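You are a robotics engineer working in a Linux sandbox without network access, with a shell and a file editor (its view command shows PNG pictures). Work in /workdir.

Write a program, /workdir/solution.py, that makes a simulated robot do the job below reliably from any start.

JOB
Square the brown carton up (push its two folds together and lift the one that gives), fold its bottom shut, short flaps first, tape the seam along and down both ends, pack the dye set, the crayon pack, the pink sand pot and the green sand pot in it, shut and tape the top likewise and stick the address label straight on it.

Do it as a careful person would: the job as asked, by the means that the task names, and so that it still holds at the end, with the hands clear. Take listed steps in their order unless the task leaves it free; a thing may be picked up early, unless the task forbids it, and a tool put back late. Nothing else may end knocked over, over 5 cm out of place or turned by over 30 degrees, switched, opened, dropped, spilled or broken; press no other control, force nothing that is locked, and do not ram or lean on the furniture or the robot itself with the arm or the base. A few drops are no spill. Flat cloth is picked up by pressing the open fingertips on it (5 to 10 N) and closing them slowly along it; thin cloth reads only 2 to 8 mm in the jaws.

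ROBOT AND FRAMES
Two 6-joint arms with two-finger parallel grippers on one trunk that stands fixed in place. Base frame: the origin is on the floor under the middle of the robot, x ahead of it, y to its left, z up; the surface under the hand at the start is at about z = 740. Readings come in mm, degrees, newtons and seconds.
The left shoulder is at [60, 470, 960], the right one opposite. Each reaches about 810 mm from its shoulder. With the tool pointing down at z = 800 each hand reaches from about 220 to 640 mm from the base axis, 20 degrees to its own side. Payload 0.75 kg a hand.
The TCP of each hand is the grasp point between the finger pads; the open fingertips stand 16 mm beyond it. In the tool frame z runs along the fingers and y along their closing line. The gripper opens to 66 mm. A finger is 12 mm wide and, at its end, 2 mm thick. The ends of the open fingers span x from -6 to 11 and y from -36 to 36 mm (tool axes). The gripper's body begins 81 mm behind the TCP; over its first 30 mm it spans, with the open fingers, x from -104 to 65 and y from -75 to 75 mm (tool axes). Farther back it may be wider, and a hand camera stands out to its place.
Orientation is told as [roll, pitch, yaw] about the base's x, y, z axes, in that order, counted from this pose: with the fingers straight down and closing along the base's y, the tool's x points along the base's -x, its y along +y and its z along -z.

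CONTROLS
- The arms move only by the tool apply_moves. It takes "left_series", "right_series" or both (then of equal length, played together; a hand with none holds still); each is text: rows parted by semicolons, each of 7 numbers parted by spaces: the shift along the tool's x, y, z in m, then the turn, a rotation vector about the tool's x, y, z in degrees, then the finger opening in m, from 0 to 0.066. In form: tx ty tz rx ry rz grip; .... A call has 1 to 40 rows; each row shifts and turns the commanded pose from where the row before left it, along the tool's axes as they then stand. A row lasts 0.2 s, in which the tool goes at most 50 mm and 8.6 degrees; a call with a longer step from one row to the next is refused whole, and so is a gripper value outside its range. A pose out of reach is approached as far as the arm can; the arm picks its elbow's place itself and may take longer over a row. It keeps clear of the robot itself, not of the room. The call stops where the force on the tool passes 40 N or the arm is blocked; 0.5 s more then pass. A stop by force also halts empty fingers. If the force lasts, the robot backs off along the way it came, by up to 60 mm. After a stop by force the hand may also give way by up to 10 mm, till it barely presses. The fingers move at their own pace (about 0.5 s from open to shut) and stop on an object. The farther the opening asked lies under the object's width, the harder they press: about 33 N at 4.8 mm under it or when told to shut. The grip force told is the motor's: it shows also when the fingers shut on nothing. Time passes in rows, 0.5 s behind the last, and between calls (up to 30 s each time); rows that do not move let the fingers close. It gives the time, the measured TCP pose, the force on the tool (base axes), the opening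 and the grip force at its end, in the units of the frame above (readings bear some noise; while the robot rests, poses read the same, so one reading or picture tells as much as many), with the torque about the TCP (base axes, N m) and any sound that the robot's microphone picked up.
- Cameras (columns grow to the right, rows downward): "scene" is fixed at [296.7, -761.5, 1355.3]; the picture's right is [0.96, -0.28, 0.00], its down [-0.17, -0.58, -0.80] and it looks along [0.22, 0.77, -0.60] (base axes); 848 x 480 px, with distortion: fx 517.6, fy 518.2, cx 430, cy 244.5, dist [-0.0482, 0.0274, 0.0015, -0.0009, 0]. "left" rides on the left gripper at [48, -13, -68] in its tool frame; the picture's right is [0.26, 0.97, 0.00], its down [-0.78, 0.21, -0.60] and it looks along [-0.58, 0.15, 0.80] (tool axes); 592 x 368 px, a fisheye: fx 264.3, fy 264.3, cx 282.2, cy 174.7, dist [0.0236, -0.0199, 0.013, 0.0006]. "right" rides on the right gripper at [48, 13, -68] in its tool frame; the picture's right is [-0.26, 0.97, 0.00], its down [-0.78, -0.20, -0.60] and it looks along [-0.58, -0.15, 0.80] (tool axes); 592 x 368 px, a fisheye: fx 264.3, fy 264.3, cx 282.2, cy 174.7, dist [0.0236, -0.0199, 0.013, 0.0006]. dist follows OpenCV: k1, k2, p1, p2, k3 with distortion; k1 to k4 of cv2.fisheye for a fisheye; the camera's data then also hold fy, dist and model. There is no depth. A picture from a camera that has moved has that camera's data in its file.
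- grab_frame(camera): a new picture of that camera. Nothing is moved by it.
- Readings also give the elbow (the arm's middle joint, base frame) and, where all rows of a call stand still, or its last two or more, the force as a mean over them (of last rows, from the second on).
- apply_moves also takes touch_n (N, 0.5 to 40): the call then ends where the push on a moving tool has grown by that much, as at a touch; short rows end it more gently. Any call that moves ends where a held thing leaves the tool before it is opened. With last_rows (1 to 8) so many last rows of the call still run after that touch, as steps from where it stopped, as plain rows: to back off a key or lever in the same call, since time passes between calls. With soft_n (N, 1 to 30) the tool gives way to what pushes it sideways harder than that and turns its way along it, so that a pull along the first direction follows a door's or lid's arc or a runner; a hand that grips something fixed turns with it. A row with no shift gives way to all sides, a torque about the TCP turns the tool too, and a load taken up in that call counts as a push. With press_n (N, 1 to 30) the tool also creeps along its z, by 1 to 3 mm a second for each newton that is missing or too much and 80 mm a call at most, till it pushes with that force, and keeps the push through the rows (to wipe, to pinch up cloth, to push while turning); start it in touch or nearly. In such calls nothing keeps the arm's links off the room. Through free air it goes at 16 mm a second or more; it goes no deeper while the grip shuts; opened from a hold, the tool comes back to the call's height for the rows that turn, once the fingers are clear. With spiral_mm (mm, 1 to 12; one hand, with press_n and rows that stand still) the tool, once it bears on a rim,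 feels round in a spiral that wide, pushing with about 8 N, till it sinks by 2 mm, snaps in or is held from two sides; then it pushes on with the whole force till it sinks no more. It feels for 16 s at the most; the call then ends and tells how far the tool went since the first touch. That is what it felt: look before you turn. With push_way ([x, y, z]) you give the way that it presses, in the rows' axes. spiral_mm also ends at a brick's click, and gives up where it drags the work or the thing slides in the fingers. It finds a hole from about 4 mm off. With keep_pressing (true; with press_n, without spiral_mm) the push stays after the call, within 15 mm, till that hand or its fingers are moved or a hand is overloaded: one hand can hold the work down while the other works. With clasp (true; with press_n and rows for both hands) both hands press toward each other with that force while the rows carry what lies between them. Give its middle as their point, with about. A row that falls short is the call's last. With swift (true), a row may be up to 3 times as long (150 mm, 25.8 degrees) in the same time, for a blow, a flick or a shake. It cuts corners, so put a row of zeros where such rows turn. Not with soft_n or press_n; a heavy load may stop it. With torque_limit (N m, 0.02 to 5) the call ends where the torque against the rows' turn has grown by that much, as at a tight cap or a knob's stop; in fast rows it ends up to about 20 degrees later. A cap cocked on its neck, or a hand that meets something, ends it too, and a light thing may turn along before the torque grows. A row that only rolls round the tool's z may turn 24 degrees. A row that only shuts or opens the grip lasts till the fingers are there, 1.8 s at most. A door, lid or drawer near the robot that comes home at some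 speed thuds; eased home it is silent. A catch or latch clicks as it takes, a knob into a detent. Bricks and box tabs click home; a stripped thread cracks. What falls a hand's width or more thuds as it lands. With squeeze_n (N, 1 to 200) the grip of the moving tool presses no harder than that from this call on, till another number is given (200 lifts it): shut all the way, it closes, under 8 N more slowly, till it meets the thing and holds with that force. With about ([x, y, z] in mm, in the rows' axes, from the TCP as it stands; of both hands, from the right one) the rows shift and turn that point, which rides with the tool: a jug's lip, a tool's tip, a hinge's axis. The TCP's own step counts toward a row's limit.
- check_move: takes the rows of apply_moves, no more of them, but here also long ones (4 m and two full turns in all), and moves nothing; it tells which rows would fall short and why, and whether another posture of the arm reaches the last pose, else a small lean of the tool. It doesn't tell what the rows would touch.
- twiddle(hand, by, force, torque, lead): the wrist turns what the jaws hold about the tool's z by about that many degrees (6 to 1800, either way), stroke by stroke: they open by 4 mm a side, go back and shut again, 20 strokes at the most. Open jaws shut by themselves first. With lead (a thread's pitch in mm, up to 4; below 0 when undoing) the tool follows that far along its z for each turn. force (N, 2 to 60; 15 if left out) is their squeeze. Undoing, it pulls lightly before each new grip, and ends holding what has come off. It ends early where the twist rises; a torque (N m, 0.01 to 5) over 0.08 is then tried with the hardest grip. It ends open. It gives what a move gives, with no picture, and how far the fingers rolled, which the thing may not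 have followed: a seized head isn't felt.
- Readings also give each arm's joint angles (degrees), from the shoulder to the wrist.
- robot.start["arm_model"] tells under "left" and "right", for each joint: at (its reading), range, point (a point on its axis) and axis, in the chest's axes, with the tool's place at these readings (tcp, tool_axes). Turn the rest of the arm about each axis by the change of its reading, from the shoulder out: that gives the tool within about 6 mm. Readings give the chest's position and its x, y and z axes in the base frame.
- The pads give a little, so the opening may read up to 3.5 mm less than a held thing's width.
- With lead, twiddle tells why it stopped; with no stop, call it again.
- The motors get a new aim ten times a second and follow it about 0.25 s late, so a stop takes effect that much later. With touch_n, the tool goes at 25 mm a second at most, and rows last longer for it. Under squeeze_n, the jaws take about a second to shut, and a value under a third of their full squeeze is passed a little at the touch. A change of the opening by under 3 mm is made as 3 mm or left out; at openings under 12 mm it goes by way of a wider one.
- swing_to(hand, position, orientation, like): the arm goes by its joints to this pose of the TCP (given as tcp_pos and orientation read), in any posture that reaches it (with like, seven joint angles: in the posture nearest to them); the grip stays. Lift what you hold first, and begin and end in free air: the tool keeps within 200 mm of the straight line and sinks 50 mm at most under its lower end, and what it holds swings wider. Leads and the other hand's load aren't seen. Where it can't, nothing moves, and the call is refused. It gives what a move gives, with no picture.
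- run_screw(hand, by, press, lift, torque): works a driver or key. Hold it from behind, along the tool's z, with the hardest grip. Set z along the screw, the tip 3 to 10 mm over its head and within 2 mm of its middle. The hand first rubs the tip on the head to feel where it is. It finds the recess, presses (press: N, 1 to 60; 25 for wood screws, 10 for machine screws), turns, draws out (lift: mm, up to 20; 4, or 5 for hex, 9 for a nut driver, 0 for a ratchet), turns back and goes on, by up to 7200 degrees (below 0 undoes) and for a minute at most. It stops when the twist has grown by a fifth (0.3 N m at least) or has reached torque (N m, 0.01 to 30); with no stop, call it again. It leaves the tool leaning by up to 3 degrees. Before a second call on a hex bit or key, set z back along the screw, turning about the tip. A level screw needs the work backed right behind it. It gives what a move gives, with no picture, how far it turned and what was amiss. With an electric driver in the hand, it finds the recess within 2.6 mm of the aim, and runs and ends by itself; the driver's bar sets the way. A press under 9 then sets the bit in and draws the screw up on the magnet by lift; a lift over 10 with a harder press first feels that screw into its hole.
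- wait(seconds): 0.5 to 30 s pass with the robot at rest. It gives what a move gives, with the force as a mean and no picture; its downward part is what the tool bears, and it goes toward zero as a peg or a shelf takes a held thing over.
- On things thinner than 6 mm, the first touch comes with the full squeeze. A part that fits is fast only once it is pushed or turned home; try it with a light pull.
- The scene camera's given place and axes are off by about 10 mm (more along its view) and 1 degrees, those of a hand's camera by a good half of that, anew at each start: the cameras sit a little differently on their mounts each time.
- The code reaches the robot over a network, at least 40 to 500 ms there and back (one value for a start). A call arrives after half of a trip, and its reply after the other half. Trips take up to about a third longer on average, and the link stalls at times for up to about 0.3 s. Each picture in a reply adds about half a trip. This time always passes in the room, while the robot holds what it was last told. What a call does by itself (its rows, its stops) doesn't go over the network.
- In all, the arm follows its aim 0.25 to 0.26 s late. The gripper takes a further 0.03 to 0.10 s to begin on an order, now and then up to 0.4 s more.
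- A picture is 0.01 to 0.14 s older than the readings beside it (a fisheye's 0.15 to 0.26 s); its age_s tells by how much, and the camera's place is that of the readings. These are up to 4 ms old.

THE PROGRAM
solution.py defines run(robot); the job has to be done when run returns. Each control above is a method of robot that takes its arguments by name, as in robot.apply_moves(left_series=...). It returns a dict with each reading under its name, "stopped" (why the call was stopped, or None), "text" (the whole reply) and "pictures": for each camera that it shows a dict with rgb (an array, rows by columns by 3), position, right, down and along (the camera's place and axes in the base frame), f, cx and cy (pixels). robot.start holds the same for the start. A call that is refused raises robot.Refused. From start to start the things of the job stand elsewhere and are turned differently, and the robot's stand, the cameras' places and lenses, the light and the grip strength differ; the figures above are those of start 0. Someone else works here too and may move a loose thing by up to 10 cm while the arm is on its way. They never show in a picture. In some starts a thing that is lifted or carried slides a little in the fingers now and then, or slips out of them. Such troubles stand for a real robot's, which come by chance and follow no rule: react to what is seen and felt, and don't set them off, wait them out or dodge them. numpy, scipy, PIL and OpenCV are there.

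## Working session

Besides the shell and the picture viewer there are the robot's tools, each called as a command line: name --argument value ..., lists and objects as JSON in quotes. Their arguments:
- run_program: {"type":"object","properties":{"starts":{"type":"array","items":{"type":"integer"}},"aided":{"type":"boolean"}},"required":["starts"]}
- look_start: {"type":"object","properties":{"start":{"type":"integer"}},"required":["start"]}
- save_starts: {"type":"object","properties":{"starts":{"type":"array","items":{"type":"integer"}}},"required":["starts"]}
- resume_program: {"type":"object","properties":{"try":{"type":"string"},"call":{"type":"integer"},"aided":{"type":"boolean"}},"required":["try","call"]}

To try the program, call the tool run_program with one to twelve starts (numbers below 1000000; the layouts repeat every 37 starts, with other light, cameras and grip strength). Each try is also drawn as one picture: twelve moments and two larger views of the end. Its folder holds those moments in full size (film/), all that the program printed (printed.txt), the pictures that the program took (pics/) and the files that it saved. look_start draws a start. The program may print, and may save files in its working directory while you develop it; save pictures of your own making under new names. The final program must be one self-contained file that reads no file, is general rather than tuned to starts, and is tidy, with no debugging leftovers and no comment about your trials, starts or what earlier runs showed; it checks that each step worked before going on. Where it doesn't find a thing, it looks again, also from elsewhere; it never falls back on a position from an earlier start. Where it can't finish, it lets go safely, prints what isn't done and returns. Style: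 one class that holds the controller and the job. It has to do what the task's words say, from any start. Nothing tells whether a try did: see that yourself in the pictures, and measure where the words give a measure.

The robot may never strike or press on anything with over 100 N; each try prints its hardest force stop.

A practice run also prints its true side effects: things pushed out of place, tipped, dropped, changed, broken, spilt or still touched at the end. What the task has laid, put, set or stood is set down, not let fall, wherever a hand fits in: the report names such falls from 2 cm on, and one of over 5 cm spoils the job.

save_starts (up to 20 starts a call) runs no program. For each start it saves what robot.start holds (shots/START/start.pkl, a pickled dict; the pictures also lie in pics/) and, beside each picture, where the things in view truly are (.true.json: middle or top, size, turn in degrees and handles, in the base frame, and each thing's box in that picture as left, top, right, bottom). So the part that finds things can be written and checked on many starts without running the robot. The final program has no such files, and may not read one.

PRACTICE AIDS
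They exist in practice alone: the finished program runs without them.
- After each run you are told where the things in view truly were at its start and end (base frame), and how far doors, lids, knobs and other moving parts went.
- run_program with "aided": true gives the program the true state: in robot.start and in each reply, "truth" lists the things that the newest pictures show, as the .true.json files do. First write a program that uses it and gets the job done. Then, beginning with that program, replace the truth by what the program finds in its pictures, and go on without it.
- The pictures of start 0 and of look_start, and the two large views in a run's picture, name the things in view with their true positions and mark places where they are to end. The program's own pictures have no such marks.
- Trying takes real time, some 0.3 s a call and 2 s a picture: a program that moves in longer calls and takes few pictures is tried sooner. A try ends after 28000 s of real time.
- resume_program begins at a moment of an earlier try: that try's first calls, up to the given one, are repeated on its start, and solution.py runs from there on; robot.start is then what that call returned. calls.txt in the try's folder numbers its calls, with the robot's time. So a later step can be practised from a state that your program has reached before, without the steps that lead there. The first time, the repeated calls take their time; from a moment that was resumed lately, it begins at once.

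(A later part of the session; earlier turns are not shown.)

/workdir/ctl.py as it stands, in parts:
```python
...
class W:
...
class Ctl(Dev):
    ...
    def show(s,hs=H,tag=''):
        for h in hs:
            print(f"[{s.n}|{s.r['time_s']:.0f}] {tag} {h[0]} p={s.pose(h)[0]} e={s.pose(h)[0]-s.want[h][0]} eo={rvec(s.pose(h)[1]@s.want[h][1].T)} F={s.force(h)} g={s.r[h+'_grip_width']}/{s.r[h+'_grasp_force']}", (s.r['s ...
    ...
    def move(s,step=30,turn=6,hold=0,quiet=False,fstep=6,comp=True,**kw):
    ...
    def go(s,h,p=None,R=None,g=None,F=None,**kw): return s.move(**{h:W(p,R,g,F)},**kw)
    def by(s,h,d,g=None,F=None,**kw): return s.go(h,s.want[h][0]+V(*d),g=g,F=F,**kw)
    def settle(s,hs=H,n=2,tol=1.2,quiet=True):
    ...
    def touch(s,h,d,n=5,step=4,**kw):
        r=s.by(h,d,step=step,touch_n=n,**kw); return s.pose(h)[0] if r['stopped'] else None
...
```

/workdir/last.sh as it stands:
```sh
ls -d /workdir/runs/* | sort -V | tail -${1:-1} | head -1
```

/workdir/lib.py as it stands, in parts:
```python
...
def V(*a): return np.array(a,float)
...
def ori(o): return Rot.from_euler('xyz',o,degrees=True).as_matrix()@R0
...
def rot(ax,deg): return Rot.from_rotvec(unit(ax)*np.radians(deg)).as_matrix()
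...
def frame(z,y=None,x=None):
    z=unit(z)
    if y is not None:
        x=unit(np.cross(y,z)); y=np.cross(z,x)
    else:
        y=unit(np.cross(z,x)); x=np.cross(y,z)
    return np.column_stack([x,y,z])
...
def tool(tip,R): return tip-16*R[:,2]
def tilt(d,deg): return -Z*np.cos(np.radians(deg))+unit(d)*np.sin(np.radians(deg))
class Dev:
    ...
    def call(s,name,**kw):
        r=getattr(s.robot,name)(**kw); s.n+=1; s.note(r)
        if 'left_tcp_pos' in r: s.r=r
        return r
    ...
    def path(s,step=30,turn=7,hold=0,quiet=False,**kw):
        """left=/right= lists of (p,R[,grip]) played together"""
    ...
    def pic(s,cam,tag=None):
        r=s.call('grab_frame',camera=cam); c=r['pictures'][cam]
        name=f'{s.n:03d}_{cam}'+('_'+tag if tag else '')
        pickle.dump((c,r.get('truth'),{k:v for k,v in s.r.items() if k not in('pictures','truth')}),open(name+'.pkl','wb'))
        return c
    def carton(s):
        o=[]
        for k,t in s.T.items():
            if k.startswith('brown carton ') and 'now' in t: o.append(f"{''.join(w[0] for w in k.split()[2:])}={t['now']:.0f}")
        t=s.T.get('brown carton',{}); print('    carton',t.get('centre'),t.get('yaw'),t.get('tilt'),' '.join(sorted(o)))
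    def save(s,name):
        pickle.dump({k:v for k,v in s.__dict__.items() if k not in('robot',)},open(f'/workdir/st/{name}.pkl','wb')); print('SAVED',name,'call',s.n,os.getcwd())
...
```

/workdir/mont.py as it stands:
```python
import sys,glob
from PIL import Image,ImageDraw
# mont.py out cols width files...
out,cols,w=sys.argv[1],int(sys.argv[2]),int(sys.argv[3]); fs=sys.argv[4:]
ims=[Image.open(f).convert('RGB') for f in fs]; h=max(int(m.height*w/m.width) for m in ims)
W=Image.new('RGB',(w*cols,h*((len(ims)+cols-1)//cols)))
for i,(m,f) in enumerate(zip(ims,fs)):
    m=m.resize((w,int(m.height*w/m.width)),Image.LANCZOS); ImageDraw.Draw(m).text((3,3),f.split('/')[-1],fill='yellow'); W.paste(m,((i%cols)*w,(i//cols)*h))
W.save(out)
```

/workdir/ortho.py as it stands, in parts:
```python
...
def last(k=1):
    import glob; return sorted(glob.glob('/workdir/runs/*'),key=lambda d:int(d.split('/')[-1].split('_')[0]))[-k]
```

run_program --starts '[9]' --aided true

```text
start 9: the program ran to its end; ended at 93 s after 60 calls; force stops 0; side effects: none; picture: runs/012_start9/film.png
truly, at the start (base frame, mm): brown carton middle [437.0, -64.0, 742.0], turned -93.0 degrees; dye set middle [321.0, 134.0, 756.0], turned 102.0 degrees; brown carton inside top [395.0, -62.0, 818.0], turned -93.0 degrees; crayon pack middle [460.0, 193.0, 751.0], turned 107.0 degrees; sand pot middle [335.0, 304.0, 759.0], turned -78.0 degrees; sand pot middle [422.0, 339.0, 759.0], turned -13.0 degrees; address label middle [611.0, 151.0, 815.0], turned -103.0 degrees; brown carton left bottom flap middle [356.0, -25.0, 748.0], turned to 0.0 degrees (shut 90.0, open 0.0); brown carton front bottom flap middle [351.0, -60.0, 742.0], turned to 0.0 degrees (shut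 90.0, open 0.0); brown carton left wall middle [439.0, -29.0, 748.0], turned to 2.0 degrees (shut 90.0, open 0.0); brown carton back bottom flap middle [343.0, -209.0, 751.0], turned to 0.0 degrees (shut 90.0, open 0.0); brown carton left top flap middle [521.0, -33.0, 748.0], turned to 0.0 degrees (shut 90.0, open 0.0); brown carton back wall middle [429.0, -214.0, 751.0], turned to 178.0 degrees (shut 90.0, open 0.0); brown carton front top flap middle [523.0, -69.0, 742.0], turned to 0.0 degrees (shut 90.0, open 0.0); brown carton right bottom flap middle [345.0, -245.0, 744.0], turned to -0.0 degrees (shut 90.0, open 0.0); brown carton right wall middle [427.0, -249.0, 744.0], turned to 2.0 degrees (shut 90.0, open 0.0)
truly, at the end (base frame, mm): brown carton middle [438.0, -61.0, 742.0], turned -88.0 degrees; dye set middle [321.0, 134.0, 756.0], turned 102.0 degrees; brown carton inside top [396.0, -63.0, 818.0], turned -88.0 degrees; crayon pack middle [460.0, 193.0, 751.0], turned 107.0 degrees; sand pot middle [335.0, 304.0, 759.0], turned -78.0 degrees; sand pot middle [422.0, 339.0, 759.0], turned -13.0 degrees; address label middle [611.0, 151.0, 815.0], turned -103.0 degrees; brown carton left wall middle [437.0, -26.0, 748.0], turned to 2.0 degrees (shut 90.0, open 0.0); brown carton right wall middle [446.0, -246.0, 744.0], turned to 2.0 degrees (shut 90.0, open 0.0); red tape gun middle [446.0, -497.0, 769.0], turned 10.0 degrees; brown carton left bottom flap middle [355.0, -29.0, 748.0], turned to 0.1 degrees (shut 90.0, open 0.0); brown carton left top flap middle [520.0, -23.0, 748.0], turned to 0.1 degrees (shut 90.0, open 0.0); brown carton right bottom flap middle [363.0, -249.0, 744.0], turned to -0.1 degrees (shut 90.0, open 0.0); brown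 carton back wall middle [444.0, -211.0, 751.0], turned to 178.0 degrees (shut 90.0, open 0.0); brown carton right top flap middle [528.0, -243.0, 744.0], turned to -0.1 degrees (shut 90.0, open 0.0); brown carton back bottom flap middle [358.0, -214.0, 751.0], turned to 0.2 degrees (shut 90.0, open 0.0)
truly, parts that move: brown carton left bottom flap turns from 90 (shut) to 0 (open) degrees: 0 at the start, 0 to 0.1 on the way, 0.1 at the end; brown carton front bottom flap turns from 90 (shut) to 0 (open) degrees: 0 at the start, 0 to 0.2 on the way, 0.1 at the end; brown carton left wall turns from 90 (shut) to 0 (open) degrees: 2 at the start, 2 to 12.2 on the way, 2 at the end; brown carton back bottom flap turns from 90 (shut) to 0 (open) degrees: 0 at the start, 0 to 0.2 on the way, 0.2 at the end; brown carton left top flap turns from 90 (shut) to 0 (open) degrees: 0 at the start, 0 to 0.1 on the way, 0.1 at the end; brown carton back wall turns from 90 (shut) to 0 (open) degrees: 178 at the start, 167.9 to 178 on the way, 178 at the end; brown carton front top flap turns from 90 (shut) to 0 (open) degrees: 0 at the start, 0 to 0 on the way, 0 at the end; brown carton right bottom flap turns from 90 (shut) to 0 (open) degrees: -0 at the start, -0.1 to 0.1 on the way, -0.1 at the end
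```

```bash
cd /workdir; cat $(./last.sh)/log.txt | cut -c1-190 | sed 's/bbf.*lw/lw/; s/g=65.9[^ ]*//; s/rbf.*//'
```

```text
bash: ./last.sh: Permission denied
cat: /log.txt: No such file or directory
```

```bash
cd /workdir; cat last.sh; cat > lg <<'EOF'
#!/bin/bash
cat $(bash /workdir/last.sh)/log.txt
EOF
bash lg | cut -c1-190 | sed 's/bbf.*lw/lw/; s/g=65.9[^ ]*//; s/rbf.*//'
```

```text
ls -d /workdir/runs/* | sort -V | tail -${1:-1} | head -1
== tilts 25 45
[2|6]  l p=[444.6  75.1 780.8] e=[0.3 0.5 1.3] eo=[ 0.1 -0.2 -0.2] F=[ 0.6 -0.6  2.2]   
[2|6]  r p=[ 423.4 -355.   778.1] e=[1.8 1.9 1.8] eo=[ 1.  -0.2 -0.2] F=[-3.4 -0.1  2.9]   
[3|7]  l p=[444.1  75.1 778.6] e=[-0.2  0.5 -0.9] eo=[0.  0.1 0.1] F=[ 0.  -1.   2.3]   
[3|7]  r p=[ 419.9 -357.   774.5] e=[-1.7 -0.1 -1.8] eo=[ 0.   0.4 -0.1] F=[ 5.  -0.2 -4.4]   
[4|8]  r p=[ 421.7 -357.2  776.4] e=[ 0.1 -0.3  0.1] eo=[0.  0.1 0.2] F=[-1.2  0.3 -4.3]   
[5|10]  l p=[442.8  76.1 762.8] e=[-1.5  1.5 18.3] eo=[0.2 0.6 0.1] F=[ 2.8 -1.   2.2]  stopped in row 6 (left hand): the force on the tool changed  
[6|12]  r p=[ 419.1 -357.3  763. ] e=[-2.5 -0.4 21.7] eo=[0.2 0.1 0.4] F=[-3.2 -0.2  3.6] g=65.6/0.0 stopped in row 5 (right hand): the force on the tool changed 
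[8|15]  l p=[446.4  63.8 762.6] e=[ 4.5  5.7 -0.2] eo=[0.1 0.1 0.5] F=[-6.   8.2  6.5]   
[8|15]  r p=[ 420.2 -337.1  763.3] e=[-0.1 -1.8  0.3] eo=[-1.3  0.1  0.1] F=[-0.5 -0.5  1.4]   
    carton [437.0, -63.0, 742.0] -93.0 0 lw=2 
[10|18]  l p=[446.9  63.8 762.1] e=[ 5.   5.7 -0.7] eo=[0.3 0.8 1.8] F=[-3.1 21.8 19.7]   
[10|18]  r p=[ 419.2 -333.2  763.9] e=[-1.1  2.1  0.9] eo=[-1.2  0.8  0.1] F=[ -1.2 -19.2   0. ]   
    carton [436.0, -60.0, 743.0] -92.0 0 lw=2 
[11|20]  r p=[ 419.  -332.7  771.6] e=[-1.3  1.6  0.6] eo=[-1.   0.9  0.1] F=[  2.9 -20.4  -4.4]   
    carton [436.0, -60.0, 742.0] -92.0 0 lw=5 
[12|21]  r p=[ 420.  -332.   779.7] e=[-0.4  1.3  0.7] eo=[-0.9  0.8  0.1] F=[  1.8 -20.2  -3.6]   
    carton [436.0, -60.0, 742.0] -92.0 0 lw=8 
[13|22]  r p=[ 420.8 -330.6  788. ] e=[0.4 1.7 1. ] eo=[-0.8  0.6  0.2] F=[  2.4 -19.2  -3.1]   
    carton [436.0, -60.0, 742.0] -92.0 0 lw=12 
    carton [435.0, -72.0, 742.0] -93.0 0 lw=2 
== tilts 30 40
[17|28]  l p=[442.9  68.2 780.2] e=[0.6 0.4 1.3] eo=[-0.1  0.2  0.2] F=[0.6 0.2 1.9]   
[17|28]  r p=[ 420.5 -364.9  777.1] e=[ 0.8 -1.  -0.2] eo=[-1.1  0.2  0.3] F=[-3.4  0.3  2.1]   
[18|29]  l p=[441.5  65.7 779.2] e=[-0.8 -2.1  0.3] eo=[-0.1 -0.1  0.1] F=[-0.3  0.1  1.9]   
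[18|29]  r p=[ 420.4 -366.2  776.8] e=[ 0.7 -2.3 -0.5] eo=[-0.1 -0.2 -0.6] F=[ 1.  -0.1  0.7]   
[19|30]  l p=[444.4  68.4 778.6] e=[ 2.1  0.6 -0.3] eo=[-0.3 -0.2  0. ] F=[-0.1 -0.2  1.3]   
[19|30]  r p=[ 419.2 -362.7  777.5] e=[-0.5  1.2  0.2] eo=[-0.2  0.4  0. ] F=[-3.7  0.1  2.7]   
[20|32]  l p=[443.2  69.8 763.7] e=[ 0.9  2.  19.8] eo=[-0.1  0.2  0.1] F=[ 4.  -2.7 -0.1]  stopped in row 5 (left hand): the force on the tool changed  
[21|34]  r p=[ 419.6 -362.9  762.2] e=[-0.1  1.  19.9] eo=[-0.  -0.5  0.5] F=[-2.8 -0.1  6.6] g=65.3/0.1 stopped in row 7 (right hand): the force on the tool changed 
[23|37]  l p=[448.4  62.  763.4] e=[ 6.1 10.2 -0.3] eo=[0.3 0.2 0.3] F=[-8.9 12.6 12.2]   
[23|37]  r p=[ 420.6 -342.7  762.4] e=[-0.2 -1.8  0.2] eo=[-0.2  0.2 -0.2] F=[-2.6  0.3  1.3]   
    carton [434.0, -69.0, 742.0] -92.0 0 lw=2 
[25|41]  l p=[450.1  59.5 763.7] e=[7.8 7.7 0. ] eo=[ 0.2 -0.1  0.5] F=[-2.8 19.  20.1]   
[25|41]  r p=[ 422.3 -335.9  764.8] e=[1.5 5.  2.6] eo=[0.  0.5 0.1] F=[ -2.7 -14.5  -0.7]   
    carton [435.0, -64.0, 742.0] -91.0 0 lw=2 
[26|42]  r p=[ 422.  -334.6  773.1] e=[1.2 5.3 2.9] eo=[ 0.5  0.8 -0.4] F=[  4.5 -19.8  -5.4]   
    carton [435.0, -64.0, 742.0] -90.0 0 lw=6 
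[27|43]  r p=[ 420.6 -333.4  782.2] e=[-0.3  5.5  4. ] eo=[ 0.4  1.  -0.4] F=[  3.8 -17.2  -4.6]   
    carton [435.0, -64.0, 742.0] -91.0 0 lw=9 
[28|45]  r p=[ 420.8 -332.3  790.5] e=[-0.1  5.6  4.3] eo=[ 0.5  1.  -0.3] F=[  3.4 -17.5  -3.4]   
    carton [435.0, -64.0, 742.0] -91.0 0 lw=12 
    carton [435.0, -67.0, 742.0] -90.0 0 lw=2 
== tilts 20 50
[32|50]  l p=[434.2  70.6 777.5] e=[-0.8  0.1 -2.5] eo=[0.2 0.5 0.1] F=[-1.7  2.2  1.7]   
[32|50]  r p=[ 437.2 -361.   778.9] e=[2.2 0.3 3.6] eo=[ 0.1 -0.3  0.1] F=[-3.   1.   2.1]   
[33|51]  l p=[434.5  70.2 777.4] e=[-0.5 -0.3 -2.6] eo=[ 0.1  0.2 -0.3] F=[ 3.5 -2.3 -2.4]   
[33|51]  r p=[ 434.5 -361.9  774.6] e=[-0.5 -0.6 -0.7] eo=[-0.2  0.1 -0.2] F=[1.4 1.1 1.8]   
[34|53]  l p=[435.1  70.4 778.8] e=[ 0.1 -0.1 -1.2] eo=[-0.1 -0.1  0. ] F=[ 6.1 -5.3 -2.8]   
[35|55]  l p=[434.   71.5 762.1] e=[-1.   1.  17.1] eo=[-0.1 -0.1  0. ] F=[ 0.9 -0.4 -2.5]  stopped in row 7 (left hand): the force on the tool changed  
[36|57]  r p=[ 437.3 -361.8  762.6] e=[ 2.3 -0.5 22.3] eo=[-0.3 -0.9  0.3] F=[ 4.1 -0.1 -1.4]  stopped in row 6 (right hand): the force on the tool changed 
[38|60]  l p=[435.5  55.7 764.8] e=[1.5 2.2 2.7] eo=[ 0.1 -0.6  0. ] F=[-5.8  5.3  2.2]   
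[38|60]  r p=[ 436.4 -342.2  762.5] e=[-0.9 -2.4 -0.1] eo=[-0.3  0.3 -0.4] F=[ 4.6 -1.5 -3.3]   
    carton [436.0, -67.0, 742.0] -89.0 0 lw=2 
[40|64]  l p=[434.6  57.  762.2] e=[0.6 3.5 0.1] eo=[ 0.3 -0.1  0.2] F=[-5.3 21.9 17.7]   
[40|64]  r p=[ 434.2 -341.   763.3] e=[-3.1 -1.2  0.7] eo=[-0.   0.2 -0.1] F=[ -0.1 -22.7  -1.3]   
    carton [436.0, -66.0, 742.0] -89.0 0 lw=2 
[41|65]  r p=[ 434.2 -340.6  771.4] e=[-3.1 -1.8  0.8] eo=[ 0.3  0.6 -0.1] F=[  2.9 -23.3  -2.8]   
    carton [436.0, -66.0, 742.0] -89.0 0 lw=5 
[42|66]  r p=[ 435.7 -339.6  780.5] e=[-1.6 -1.8  1.9] eo=[ 0.6  0.3 -0.1] F=[  4.7 -22.4  -3.4]   
    carton [436.0, -66.0, 742.0] -90.0 0 lw=9 
[43|68]  r p=[ 436.4 -338.3  788.9] e=[-0.9 -1.5  2.3] eo=[ 0.6  0.3 -0.2] F=[  3.9 -20.5  -1.8]   
    carton [436.0, -66.0, 742.0] -90.0 0 lw=12 
    carton [436.0, -66.0, 742.0] -89.0 0 lw=2 
== tilts 35 45
[47|74]  l p=[434.1  77.8 781.7] e=[0.6 2.6 3.6] eo=[-0.2 -0.7  0.6] F=[-4.2  2.5  1.5]   
[47|74]  r p=[ 438.8 -358.9  778.4] e=[-2.3  0.4  2.1] eo=[0.1 0.2 0. ] F=[-4.1 -0.6  2.3]   
[48|75]  l p=[433.3  73.1 778.8] e=[-0.2 -2.1  0.7] eo=[-0.2 -0.2 -0.4] F=[-4.5  3.2  2.2]   
[48|75]  r p=[ 442.1 -359.2  775.5] e=[ 1.   0.1 -0.8] eo=[ 0.1  0.3 -0.2] F=[-4.9  0.9  3.7]   
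[49|76]  l p=[434.3  76.5 777.1] e=[ 0.8  1.3 -1. ] eo=[0.5 0.3 0.4] F=[ 4.6 -3.  -2.7]   
[49|76]  r p=[ 439.1 -359.2  774.5] e=[-2.   0.1 -1.8] eo=[-0.1 -0.2  0.1] F=[ 4.6 -0.3 -4.3]   
[50|78]  l p=[433.3  77.9 765.7] e=[-0.2  2.7 22.6] eo=[0.5 0.6 0.3] F=[ 4.4 -3.2 -3.2]  stopped in row 4 (left hand): the force on the tool changed  
[51|80]  r p=[ 437.7 -359.7  762.7] e=[-3.4 -0.4 21.4] eo=[ 0.1 -0.1  0.8] F=[-2.1 -1.2  4.6] g=65.1/0.1 stopped in row 4 (right hand): the force on the tool changed 
[53|83]  l p=[433.6  62.9 763.3] e=[-0.   3.  -2.4] eo=[ 0.6  0.4 -0.1] F=[-4.8  5.5  3.8]   
[53|83]  r p=[ 437.6 -338.1  762.9] e=[ 0.3 -0.4  0.2] eo=[-0.7 -0.4  0.2] F=[-0.2 -0.4  1.5]   
    carton [436.0, -63.0, 742.0] -89.0 0 lw=2 
[55|86]  l p=[434.1  63.  763. ] e=[ 0.5  3.1 -2.7] eo=[0.8 1.4 1.3] F=[-5.6 17.8 17.8] g=65.6/0.1  
[55|86]  r p=[ 438.7 -334.3  764.1] e=[1.4 3.4 1.4] eo=[-0.2  0.9 -1.6] F=[  1.6 -18.2  -1.4]   
    carton [437.0, -61.0, 742.0] -88.0 0 lw=2 
[56|87]  r p=[ 436.8 -333.9  768. ] e=[-0.5  2.8 -2.7] eo=[-0.1  1.8 -1.6] F=[  5.  -18.3  -4.2]   
    carton [437.0, -61.0, 742.0] -88.0 0 lw=3 
[57|89]  r p=[ 437.4 -333.3  776.2] e=[ 0.1  2.4 -2.5] eo=[-0.1  1.6 -1.4] F=[  4.7 -17.9  -3.5]   
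    carton [437.0, -61.0, 742.0] -88.0 0 lw=7 
[58|90]  r p=[ 437.5 -332.2  785.2] e=[ 0.2  2.5 -1.5] eo=[-0.   1.5 -1.4] F=[  5.  -18.3  -2.6]   
    carton [437.0, -61.0, 742.0] -87.0 0 lw=10 
    carton [438.0, -61.0, 742.0] -88.0 0 lw=2 
```

```bash
cd /workdir
cat > solution.py <<'EOF'
import sys; sys.path.insert(0,'/workdir')
from ctl import *
def run(robot):
    s=Ctl(robot)
    bl,br,Fc,Fd=30,42,22,15
    C,a=s.C(); C[2]=740
    L=C-110*a; Rr=C+260*a
    RL=frame(tilt(a,bl),x=-a); RR=frame(tilt(-a,br),x=a)
    s.move(left=W(tool(L-22*a+50*Z,RL),RL,66),right=W(tool(Rr+22*a+50*Z,RR),RR,66),quiet=True)
    s.move(left=W(tool(L-22*a+25*Z,RL)),right=W(tool(Rr+22*a+25*Z,RR)),step=10,quiet=True)
    for h in H: s.touch(h,-35*Z)
    s.move(left=W(s.want['left'][0]+15*a,F=-2*Z),right=W(s.want['right'][0]-20*a,F=-2*Z),step=4)
    s.move(left=[W(F=-Fd*Z),W(F=-Fd*Z+(Fc-8)*a)],right=[W(),W(F=-Fc*a)],fstep=4);s.carton()
    p0=s.want['right'][0]
    def arc(t): t=np.radians(t); return p0+150*((np.cos(t)-1)*a+(np.sin(t)-.035)*Z)
    s.move(right=W(arc(12)),step=4);s.carton()
    s.move(right=[W(arc(20),F=-12*a),W(arc(30),F=-6*a)],left=W(F=-10*Z+4*a),step=8);s.carton()
    for t in (45,60,75,90):
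        s.move(right=[W(arc(t-7),F=-3*a-Z),W(arc(t))],step=10);s.carton()
    s.pic('scene');s.save('sq')
    for top in (90,105,120):
        s.move(right=W(arc(top)),step=10);s.carton()
        s.call('wait',seconds=1)
        for t in (top-15,top-30,top-50):
            s.move(right=W(arc(t)),step=10);s.carton()
        s.move(right=[W(arc(t)) for t in range(top-40,top+1,10)],step=10,quiet=True)
    s.by('right',80*a+30*Z);s.carton()
    s.pic('scene')
    s.call('wait',seconds=10);s.carton()
EOF
```

```text
(no output)
```

run_program --starts '[9]' --aided true

```text
start 9: the program ran to its end; ended at 75 s after 34 calls; force stops 0; side effects: none; picture: runs/013_start9/film.png
truly, at the start (base frame, mm): brown carton middle [437.0, -64.0, 742.0], turned -93.0 degrees; dye set middle [321.0, 134.0, 756.0], turned 102.0 degrees; brown carton inside top [395.0, -62.0, 818.0], turned -93.0 degrees; crayon pack middle [460.0, 193.0, 751.0], turned 107.0 degrees; sand pot middle [335.0, 304.0, 759.0], turned -78.0 degrees; sand pot middle [422.0, 339.0, 759.0], turned -13.0 degrees; address label middle [611.0, 151.0, 815.0], turned -103.0 degrees; brown carton left bottom flap middle [356.0, -25.0, 748.0], turned to 0.0 degrees (shut 90.0, open 0.0); brown carton front bottom flap middle [351.0, -60.0, 742.0], turned to 0.0 degrees (shut 90.0, open 0.0); brown carton left wall middle [439.0, -29.0, 748.0], turned to 2.0 degrees (shut 90.0, open 0.0); brown carton back bottom flap middle [343.0, -209.0, 751.0], turned to 0.0 degrees (shut 90.0, open 0.0); brown carton left top flap middle [521.0, -33.0, 748.0], turned to 0.0 degrees (shut 90.0, open 0.0); brown carton back wall middle [429.0, -214.0, 751.0], turned to 178.0 degrees (shut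 90.0, open 0.0); brown carton front top flap middle [523.0, -69.0, 742.0], turned to 0.0 degrees (shut 90.0, open 0.0); brown carton right bottom flap middle [345.0, -245.0, 744.0], turned to -0.0 degrees (shut 90.0, open 0.0); brown carton right wall middle [427.0, -249.0, 744.0], turned to 2.0 degrees (shut 90.0, open 0.0)
truly, at the end (base frame, mm): brown carton middle [469.0, -42.0, 742.0], turned -93.0 degrees; dye set middle [321.0, 134.0, 756.0], turned 102.0 degrees; brown carton inside top [427.0, -40.0, 818.0], turned -93.0 degrees; crayon pack middle [460.0, 193.0, 751.0], turned 107.0 degrees; sand pot middle [335.0, 304.0, 759.0], turned -78.0 degrees; sand pot middle [422.0, 339.0, 759.0], turned -13.0 degrees; address label middle [611.0, 151.0, 815.0], turned -103.0 degrees; brown carton left wall middle [471.0, 5.0, 784.0], turned to 31.2 degrees (shut 90.0, open 0.0); brown carton back wall middle [463.0, -170.0, 823.0], turned to 148.8 degrees (shut 90.0, open 0.0); brown carton back bottom flap middle [377.0, -166.0, 823.0], turned to 0.0 degrees (shut 90.0, open 0.0); brown carton left bottom flap middle [389.0, 9.0, 784.0], turned to 0.0 degrees (shut 90.0, open 0.0); brown carton left top flap middle [553.0, 1.0, 784.0], turned to 0.0 degrees (shut 90.0, open 0.0); brown carton right wall middle [461.0, -217.0, 781.0], turned to 31.2 degrees (shut 90.0, open 0.0); brown carton right bottom flap middle [379.0, -213.0, 781.0], turned to 1.0 degrees (shut 90.0, open 0.0); brown carton front bottom flap middle [383.0, -38.0, 742.0], turned to 0.7 degrees (shut 90.0, open 0.0); brown carton back top flap middle [550.0, -174.0, 823.0], turned to 0.0 degrees (shut 90.0, open 0.0)
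truly, parts that move: brown carton left bottom flap turns from 90 (shut) to 0 (open) degrees: 0 at the start, 0 to 0 on the way, 0 at the end; brown carton front bottom flap turns from 90 (shut) to 0 (open) degrees: 0 at the start, 0 to 0.7 on the way, 0.7 at the end; brown carton left wall turns from 90 (shut) to 0 (open) degrees: 2 at the start, 2 to 77.6 on the way, 31.2 at the end; brown carton back bottom flap turns from 90 (shut) to 0 (open) degrees: 0 at the start, 0 to 0 on the way, 0 at the end; brown carton left top flap turns from 90 (shut) to 0 (open) degrees: 0 at the start, 0 to 0 on the way, 0 at the end; brown carton back wall turns from 90 (shut) to 0 (open) degrees: 178 at the start, 102.4 to 178 on the way, 148.8 at the end; brown carton front top flap turns from 90 (shut) to 0 (open) degrees: 0 at the start, 0 to 0.8 on the way, 0.8 at the end; brown carton right bottom flap turns from 90 (shut) to 0 (open) degrees: -0 at the start, -0 to 1.8 on the way, 1 at the end
```

```bash
cd /workdir; bash lg | cut -c1-190 | sed 's/bbf.*lw/lw/; s/g=65.9[^ ]*//; s/rbf.*//'
```

```text
[3|8]  l p=[446.5  76.3 763.7] e=[ 2.2  0.5 19.8] eo=[ 0.   0.2 -0. ] F=[-1.1  1.3  4.1]  stopped in row 6 (left hand): the force on the tool changed  
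[4|10]  r p=[ 422.4 -354.3  762.2] e=[ 0.7  2.  20.3] eo=[ 1.  -0.8  0.1] F=[-0.7 -1.2  4.3] g=65.3/0.1 stopped in row 7 (right hand): the force on the tool changed 
[5|12]  l p=[446.2  63.7 763.6] e=[ 0.5  2.4 -0.1] eo=[ 0.3 -0.   0.2] F=[-5.2  5.4  3. ]   
[5|12]  r p=[ 425.5 -333.7  763.6] e=[2.1 0.6 1.4] eo=[-0.4  0.5 -0.4] F=[-3.1 -0.4  3.1]   
[6|14]  l p=[446.5  64.7 763.7] e=[0.8 3.4 0. ] eo=[ 0.5  0.1 -0.2] F=[ 0.2 17.3 19.9]   
[6|14]  r p=[ 425.9 -331.8  764. ] e=[2.5 2.5 1.8] eo=[-0.1 -0.1  0.2] F=[ -3.9 -19.8   0.7]   
    carton [438.0, -59.0, 742.0] -92.0 0 lw=2 
[7|16]  r p=[ 425.3 -328.2  790.2] e=[1.7 2.9 2.1] eo=[0.2 0.2 0.6] F=[  2.7 -19.   -2.1]   
    carton [439.0, -58.0, 742.0] -92.0 0 lw=12 
[8|19]  l p=[448.2  65.4 763.6] e=[ 2.5  4.1 -0.1] eo=[ 0.5 -0.1 -0.1] F=[-0.6  6.5 13.7] g=65.1/0.1  
[8|19]  r p=[ 425.6 -314.1  831.3] e=[ 1.1  0.2 -0.7] eo=[-0.2  0.4  0.2] F=[-0.2 -6.1 -4. ]   
    carton [440.0, -59.0, 744.0] -92.0 1 lw=27 
[9|20]  r p=[ 427.9 -292.7  861.6] e=[ 2.2 -2.2 -1.4] eo=[-0.5  0.   0.5] F=[-1.  -2.9 -3.7]   
    carton [441.0, -60.0, 743.0] -92.0 0 lw=42 
[10|22]  r p=[ 430.9 -261.3  886.9] e=[ 3.5 -1.9  0. ] eo=[-0.5 -0.1  0.5] F=[-1.3 -4.2 -0.2]   
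    carton [442.0, -61.0, 742.0] -91.0 0 lw=59 
[11|24]  r p=[ 432.3 -223.5  904. ] e=[ 3.  -0.2  2.2] eo=[-0.3 -0.1  0.4] F=[-3.9 -4.3  2.7]   
    carton [442.0, -61.0, 742.0] -91.0 1 lw=75 
[12|26]  r p=[ 445.4 -207.4  904.3] e=[ 14.1 -22.9  -2.7] eo=[-1.1 -0.7 -1.3] F=[ -6.5 -17.    7.3]   
    carton [459.0, -50.0, 742.0] -92.0 0 lw=77 
SAVED sq call 13 /workdir/runs/013_start9
[14|27]  r p=[ 445.6 -207.2  904.3] e=[ 14.3 -22.7  -2.7] eo=[-1.1 -0.8 -1.3] F=[ -6.8 -17.7   6.8]   
    carton [459.0, -50.0, 742.0] -92.0 0 lw=77 
[16|31]  r p=[ 434.6 -222.3  903.6] e=[5.3 1.  1.8] eo=[ 0.1 -0.  -0.4] F=[ 5.6 -0.6  0.9]   
    carton [448.0, -62.0, 742.0] -92.0 0 lw=76 
[17|32]  r p=[ 431.3 -260.4  888.1] e=[ 3.9 -1.   1.2] eo=[ 0.   0.2 -0.5] F=[ 1.  -1.7  4.5]   
    carton [446.0, -62.0, 742.0] -92.0 0 lw=60 
[18|34]  r p=[ 428.4 -300.3  854.2] e=[ 3.1 -1.   0.8] eo=[-0.1  0.4 -0.5] F=[ 1.6 -2.2  2.9]   
    carton [445.0, -62.0, 742.0] -92.0 0 lw=40 
[20|40]  r p=[ 465.5 -191.8  904.8] e=[ 32.2 -46.    3. ] eo=[-1.1 -1.6 -3.5] F=[-10.7 -30.6  16.8]   
    carton [481.0, -34.0, 742.0] -92.0 0 lw=78 
[22|43]  r p=[ 440.3 -193.7  905.4] e=[ 9.  -9.2 -1.6] eo=[-0.5  0.3 -1.6] F=[ 6.2 -2.4  1.1]   
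    carton [470.0, -35.0, 742.0] -98.0 1 lw=77 
[23|45]  r p=[ 428.1 -221.   899.3] e=[-1.2  2.3 -2.5] eo=[-0.3  1.1  0.1] F=[ 6.7  1.7 -2.2]   
    carton [470.0, -43.0, 742.0] -92.0 0 lw=68 
[24|47]  r p=[ 426.7 -264.2  879.3] e=[-0.1  6.3 -0.5] eo=[-0.2  0.6  0.3] F=[0.3 0.4 2.4]   
    carton [469.0, -42.0, 742.0] -93.0 0 lw=31 
[26|52]  r p=[ 432.  -105.3  883.7] e=[-3.2  4.3 -3.2] eo=[-0.8  0.6  0.5] F=[-3.9 -2.6  2.2]   
    carton [469.0, -42.0, 742.0] -93.0 0 lw=31 
[28|56]  r p=[ 432.4 -140.2  896.3] e=[-0.9  5.6 -5.5] eo=[-0.5  1.   0.3] F=[ 5.   3.9 -2.7]   
    carton [469.0, -42.0, 742.0] -93.0 0 lw=31 
[29|57]  r p=[ 430.8 -180.   902.8] e=[-0.5  4.5 -4.2] eo=[-0.4  0.9  0.2] F=[ 6.3  2.7 -2.5]   
    carton [469.0, -42.0, 742.0] -93.0 0 lw=31 
[30|59]  r p=[ 428.  -231.3  893.9] e=[-0.6  4.5 -4. ] eo=[-0.4  0.8  0.3] F=[ 6.1  1.6 -1.6]   
    carton [469.0, -42.0, 742.0] -93.0 0 lw=31 
[32|64]  r p=[ 430.6 -185.4  913.4] e=[-0.4  4.1 -3.5] eo=[-0.4  0.6  0.4] F=[ 5.8  2.8 -2.3]   
    carton [469.0, -42.0, 742.0] -93.0 0 lw=31 
    carton [469.0, -42.0, 742.0] -93.0 0 lw=31 
```

```bash
cd /workdir; ls runs/013_start9/pics runs/013_start9/film; python3 mont.py v/a.png 2 800 runs/013_start9/pics/*scene.png
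```

```text
runs/013_start9/film:
00_0s.png
01_5s.png
02_19s.png
03_24s.png
04_26s.png
05_32s.png
06_43s.png
07_51s.png
08_57s.png
09_63s.png
10_75s.png
11_75s.png

runs/013_start9/pics:
000_left.json
000_left.png
000_right.json
000_right.png
000_scene.json
000_scene.png
017_scene.json
017_scene.png
043_scene.json
043_scene.png
```

View /workdir/runs/013_start9/film.png

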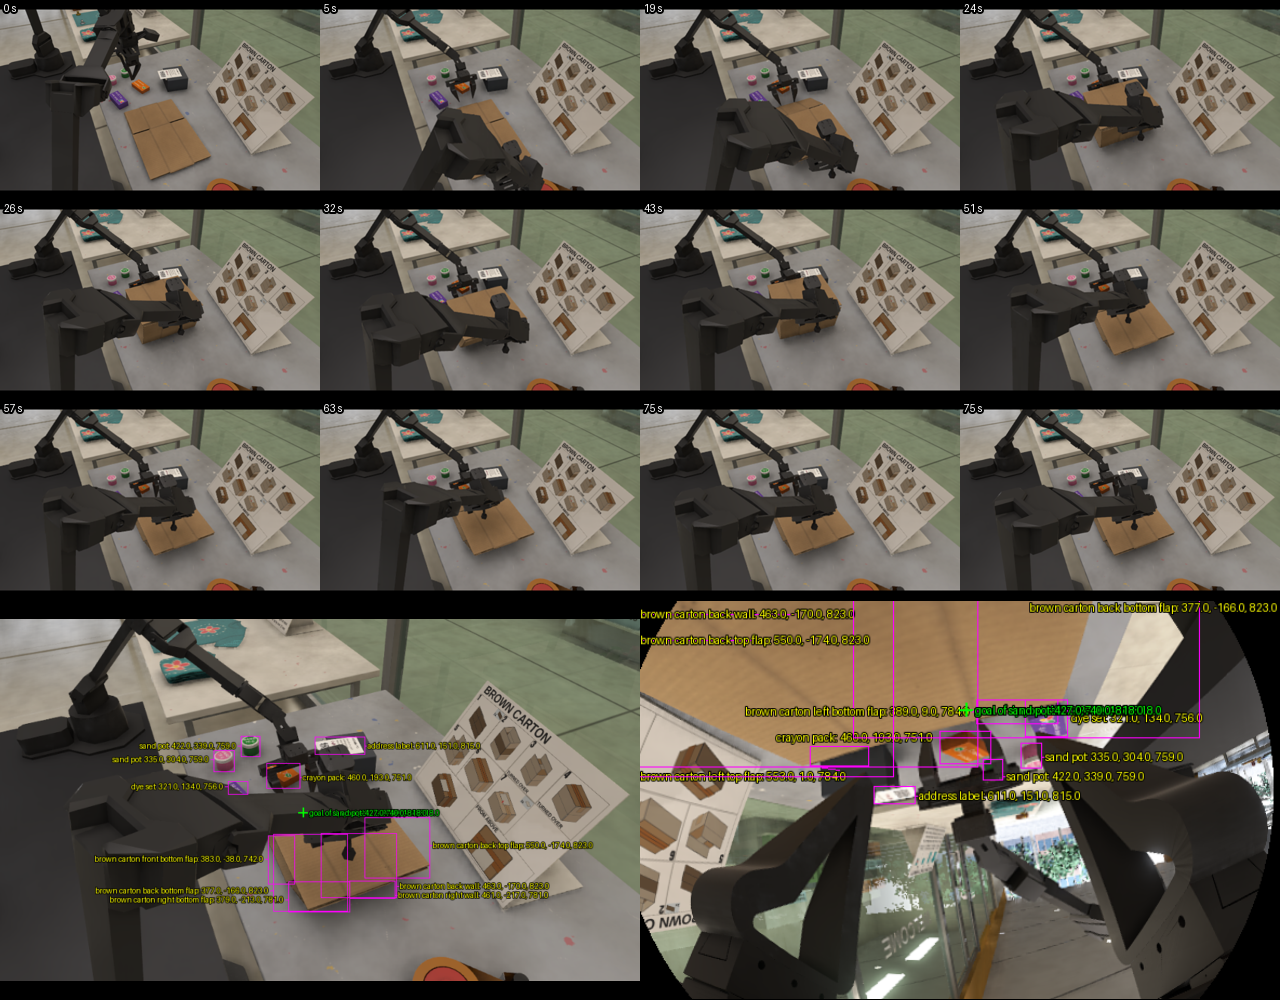

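```bash
cd /workdir; cat > solution.py <<'EOF'
import sys; sys.path.insert(0,'/workdir')
from ctl import *
def run(robot):
    s=Ctl(robot)
    bl,br,Fc,Fd=30,42,22,15
    C,a=s.C(); C[2]=740
    L=C-110*a; Rr=C+260*a
    RL=frame(tilt(a,bl),x=-a); RR=frame(tilt(-a,br),x=a)
    s.move(left=W(tool(L-22*a+50*Z,RL),RL,66),right=W(tool(Rr+22*a+50*Z,RR),RR,66),quiet=True)
    s.move(left=W(tool(L-22*a+25*Z,RL)),right=W(tool(Rr+22*a+25*Z,RR)),step=10,quiet=True)
    for h in H: s.touch(h,-35*Z)
    s.move(left=W(s.want['left'][0]+15*a,F=-2*Z),right=W(s.want['right'][0]-20*a,F=-2*Z),step=4)
    s.move(left=[W(F=-Fd*Z),W(F=-Fd*Z+(Fc-8)*a)],right=[W(),W(F=-Fc*a)],fstep=4);s.carton()
    p0=s.want['right'][0]
    def arc(t): t=np.radians(t); return p0+150*((np.cos(t)-1)*a+(np.sin(t)-.035)*Z)
    s.move(right=W(arc(12)),step=4);s.carton()
    s.move(right=[W(arc(20),F=-12*a),W(arc(30),F=-6*a)],left=W(F=-10*Z+4*a),step=8);s.carton()
    s.move(right=[W(arc(38),F=-3*a-Z),W(arc(45))],left=W(F=-2*Z),step=10);s.carton()
    tip=s.want['left'][0]+16*RL[:,2]
    RL2=frame(tilt(a,55),x=-a)
    s.move(left=W(tool(tip+8*Z,RL2),RL2,F=0*Z),turn=4);s.carton()
    s.save('sq45')
    RL3=frame(tilt(a,80),x=-a)
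    s.move(right=[W(arc(t)) for t in (52,60,70,80)],step=10);s.carton()
    s.move(left=W(tool(tip+60*Z+10*a,RL3),RL3),turn=4);s.carton()
    for top in (90,105,120):
        s.move(right=[W(arc(top-5)),W(arc(top))],step=10);s.carton()
        s.call('wait',seconds=1)
        for t in (top-15,top-30,top-45):
            s.move(right=[W(arc(t+7)),W(arc(t))],step=10,quiet=True);s.carton()
        s.move(right=[W(arc(t)) for t in range(top-35,top+1,10)],step=10,quiet=True)
    s.by('right',80*a+30*Z);s.carton()
    s.pic('scene')
    s.call('wait',seconds=10);s.carton()
EOF
```

```text
(no output)
```

run_program --starts '[9]' --aided true

```text
start 9: the program ran to its end; ended at 77 s after 33 calls; force stops 0; side effects: none; picture: runs/014_start9/film.png
truly, at the start (base frame, mm): brown carton middle [437.0, -64.0, 742.0], turned -93.0 degrees; dye set middle [321.0, 134.0, 756.0], turned 102.0 degrees; brown carton inside top [395.0, -62.0, 818.0], turned -93.0 degrees; crayon pack middle [460.0, 193.0, 751.0], turned 107.0 degrees; sand pot middle [335.0, 304.0, 759.0], turned -78.0 degrees; sand pot middle [422.0, 339.0, 759.0], turned -13.0 degrees; address label middle [611.0, 151.0, 815.0], turned -103.0 degrees; brown carton left bottom flap middle [356.0, -25.0, 748.0], turned to 0.0 degrees (shut 90.0, open 0.0); brown carton front bottom flap middle [351.0, -60.0, 742.0], turned to 0.0 degrees (shut 90.0, open 0.0); brown carton left wall middle [439.0, -29.0, 748.0], turned to 2.0 degrees (shut 90.0, open 0.0); brown carton back bottom flap middle [343.0, -209.0, 751.0], turned to 0.0 degrees (shut 90.0, open 0.0); brown carton left top flap middle [521.0, -33.0, 748.0], turned to 0.0 degrees (shut 90.0, open 0.0); brown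 carton back wall middle [429.0, -214.0, 751.0], turned to 178.0 degrees (shut 90.0, open 0.0); brown carton front top flap middle [523.0, -69.0, 742.0], turned to 0.0 degrees (shut 90.0, open 0.0); brown carton right bottom flap middle [345.0, -245.0, 744.0], turned to -0.0 degrees (shut 90.0, open 0.0); brown carton right wall middle [427.0, -249.0, 744.0], turned to 2.0 degrees (shut 90.0, open 0.0)
truly, at the end (base frame, mm): brown carton middle [438.0, -47.0, 742.0], turned -92.0 degrees; dye set middle [321.0, 134.0, 756.0], turned 102.0 degrees; brown carton inside top [396.0, -46.0, 818.0], turned -92.0 degrees; crayon pack middle [461.0, 194.0, 751.0], turned 107.0 degrees; sand pot middle [335.0, 304.0, 759.0], turned -78.0 degrees; sand pot middle [422.0, 339.0, 759.0], turned -13.0 degrees; address label middle [611.0, 151.0, 815.0], turned -103.0 degrees; brown carton left wall middle [440.0, 7.0, 793.0], turned to 40.1 degrees (shut 90.0, open 0.0); brown carton back wall middle [435.0, -162.0, 842.0], turned to 139.9 degrees (shut 90.0, open 0.0); brown carton left bottom flap middle [358.0, 9.0, 793.0], turned to 0.0 degrees (shut 90.0, open 0.0); brown carton left top flap middle [522.0, 4.0, 793.0], turned to 0.0 degrees (shut 90.0, open 0.0); brown carton back bottom flap middle [349.0, -159.0, 842.0], turned to 0.0 degrees (shut 90.0, open 0.0); brown carton back top flap middle [521.0, -164.0, 842.0], turned to 0.0 degrees (shut 90.0, open 0.0); brown carton right wall middle [433.0, -216.0, 791.0], turned to 40.1 degrees (shut 90.0, open 0.0); brown carton front bottom flap middle [352.0, -44.0, 742.0], turned to 0.4 degrees (shut 90.0, open 0.0); brown carton right bottom flap middle [351.0, -213.0, 790.0], turned to 0.0 degrees (shut 90.0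, open 0.0)
truly, parts that move: brown carton left bottom flap turns from 90 (shut) to 0 (open) degrees: 0 at the start, 0 to 0 on the way, 0 at the end; brown carton front bottom flap turns from 90 (shut) to 0 (open) degrees: 0 at the start, 0 to 0.4 on the way, 0.4 at the end; brown carton left wall turns from 90 (shut) to 0 (open) degrees: 2 at the start, 2 to 95.3 on the way, 40.1 at the end; brown carton back bottom flap turns from 90 (shut) to 0 (open) degrees: 0 at the start, 0 to 0 on the way, 0 at the end; brown carton left top flap turns from 90 (shut) to 0 (open) degrees: 0 at the start, 0 to 0 on the way, 0 at the end; brown carton back wall turns from 90 (shut) to 0 (open) degrees: 178 at the start, 84.7 to 178 on the way, 139.9 at the end; brown carton front top flap turns from 90 (shut) to 0 (open) degrees: 0 at the start, 0 to 1.4 on the way, 1.2 at the end; brown carton right bottom flap turns from 90 (shut) to 0 (open) degrees: -0 at the start, -0 to -0 on the way, 0 at the end
```

```bash
cd /workdir; bash lg | cut -c1-190 | sed 's/bbf.*lw/lw/; s/g=65.9[^ ]*//; s/rbf.*//' | tail -n +12
```

```text
    carton [438.0, -59.0, 743.0] -92.0 1 lw=28 
[9|21]  l p=[448.7  64.7 764.6] e=[4.  4.2 1. ] eo=[ 0.3 -0.3 -0.3] F=[-4.7  7.4  8.5] g=65.3/0.1  
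[9|21]  r p=[ 428.1 -292.1  861.4] e=[ 2.6 -1.8 -1.7] eo=[-0.4  0.3  0.4] F=[-0.8 -3.8 -3.9]   
    carton [439.0, -60.0, 742.0] -91.0 1 lw=44 
[10|23]  l p=[451.   70.  768.9] e=[6.  4.4 2. ] eo=[ 0.1 -0.3  0.7] F=[0.7 0.9 2.2]   
    carton [437.0, -56.0, 744.0] -91.0 2 lw=42 
SAVED sq45 call 10 /workdir/runs/014_start9
[11|26]  r p=[ 430.4 -207.6  906.4] e=[0.7 2.7 1.6] eo=[ 0.  -0.   0.5] F=[-7.2 -4.   6. ]   
    carton [439.0, -56.0, 743.0] -91.0 1 lw=80 
[12|28]  l p=[459.4  72.1 812.4] e=[14.8 13.8 -0.1] eo=[0.2 0.3 2.2] F=[-4.1  8.7  2.5]   
    carton [439.0, -56.0, 745.0] -91.0 1 lw=82 
[13|30]  r p=[ 433.5 -183.2  907.9] e=[2.4 1.1 0.9] eo=[-0.1  0.4  0.1] F=[-5.3 -5.4  4.9]   
    carton [443.0, -65.0, 745.0] -91.0 2 lw=95 
    carton [439.0, -67.0, 742.0] -89.0 0 lw=80 
    carton [438.0, -50.0, 742.0] -91.0 0 lw=58 
    carton [438.0, -50.0, 742.0] -91.0 0 lw=43 
[19|42]  r p=[ 430.7 -141.2  899.3] e=[-2.4  4.4 -2.6] eo=[-0.6  0.8  0.7] F=[-3.8 -3.3  2. ]   
    carton [438.0, -47.0, 742.0] -92.0 0 lw=40 
    carton [438.0, -47.0, 742.0] -92.0 0 lw=40 
    carton [438.0, -47.0, 742.0] -92.0 0 lw=40 
    carton [438.0, -47.0, 742.0] -92.0 0 lw=40 
[25|54]  r p=[ 432.6 -104.1  882.9] e=[-2.4  5.3 -4.1] eo=[-0.7  0.7  0.6] F=[-3.9 -4.3  1.1]   
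    carton [438.0, -47.0, 742.0] -92.0 0 lw=40 
    carton [438.0, -47.0, 742.0] -92.0 0 lw=40 
    carton [438.0, -47.0, 742.0] -92.0 0 lw=40 
    carton [438.0, -47.0, 742.0] -92.0 0 lw=40 
[31|66]  r p=[ 429.6 -193.7  919.1] e=[-0.6  7.2 -3.9] eo=[-0.6  0.5  0.3] F=[ 4.6  1.9 -2.8]   
    carton [438.0, -47.0, 742.0] -92.0 0 lw=40 
    carton [438.0, -47.0, 742.0] -92.0 0 lw=40 
```

```bash
cd /workdir
cat > solution.py <<'EOF'
import sys; sys.path.insert(0,'/workdir')
from ctl import *
def run(robot):
    s=Ctl(robot)
    def gun(): t=s.T['red tape gun']; print('   gun',t['centre'],t.get('yaw'),t.get('tilt'),t.get('size'),t.get('handles'))
    R=ori([0,25,10]); s.go('right',V(420,-500,960),R,quiet=True); s.pic('right'); gun()
    t=s.T['red tape gun']; G=V(*t['centre']); u=rot(Z,t['yaw'])@X; v=np.cross(Z,u)
    R=ori([0,0,t['yaw']]); P=G-55*u-17*v; P[2]=766
    s.go('right',P+70*Z,R,quiet=True); s.settle('right'); s.pic('right')
    s.go('right',P,step=15); s.go('right',g=0); gun()
    s.by('right',15*Z,step=5); gun()
    s.by('right',60*Z,step=15); s.call('wait',seconds=1); s.show(['right']); s.pic('right'); gun()
    s.save('gunup')
    R1=rot(Y,30)@rot(X,90)@ori([0,0,0])
    s.go('right',V(330,-200,1000),R1,step=20,turn=5); s.pic('right'); gun()
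    RL=frame(tilt(-Y,55),x=-Z*0+Y)
    s.go('left',V(480,-20,880),frame(tilt(-Y,60),x=Z),quiet=True); s.pic('left'); s.pic('scene'); gun()
    s.save('gunair')
EOF
```

```text
(no output)
```

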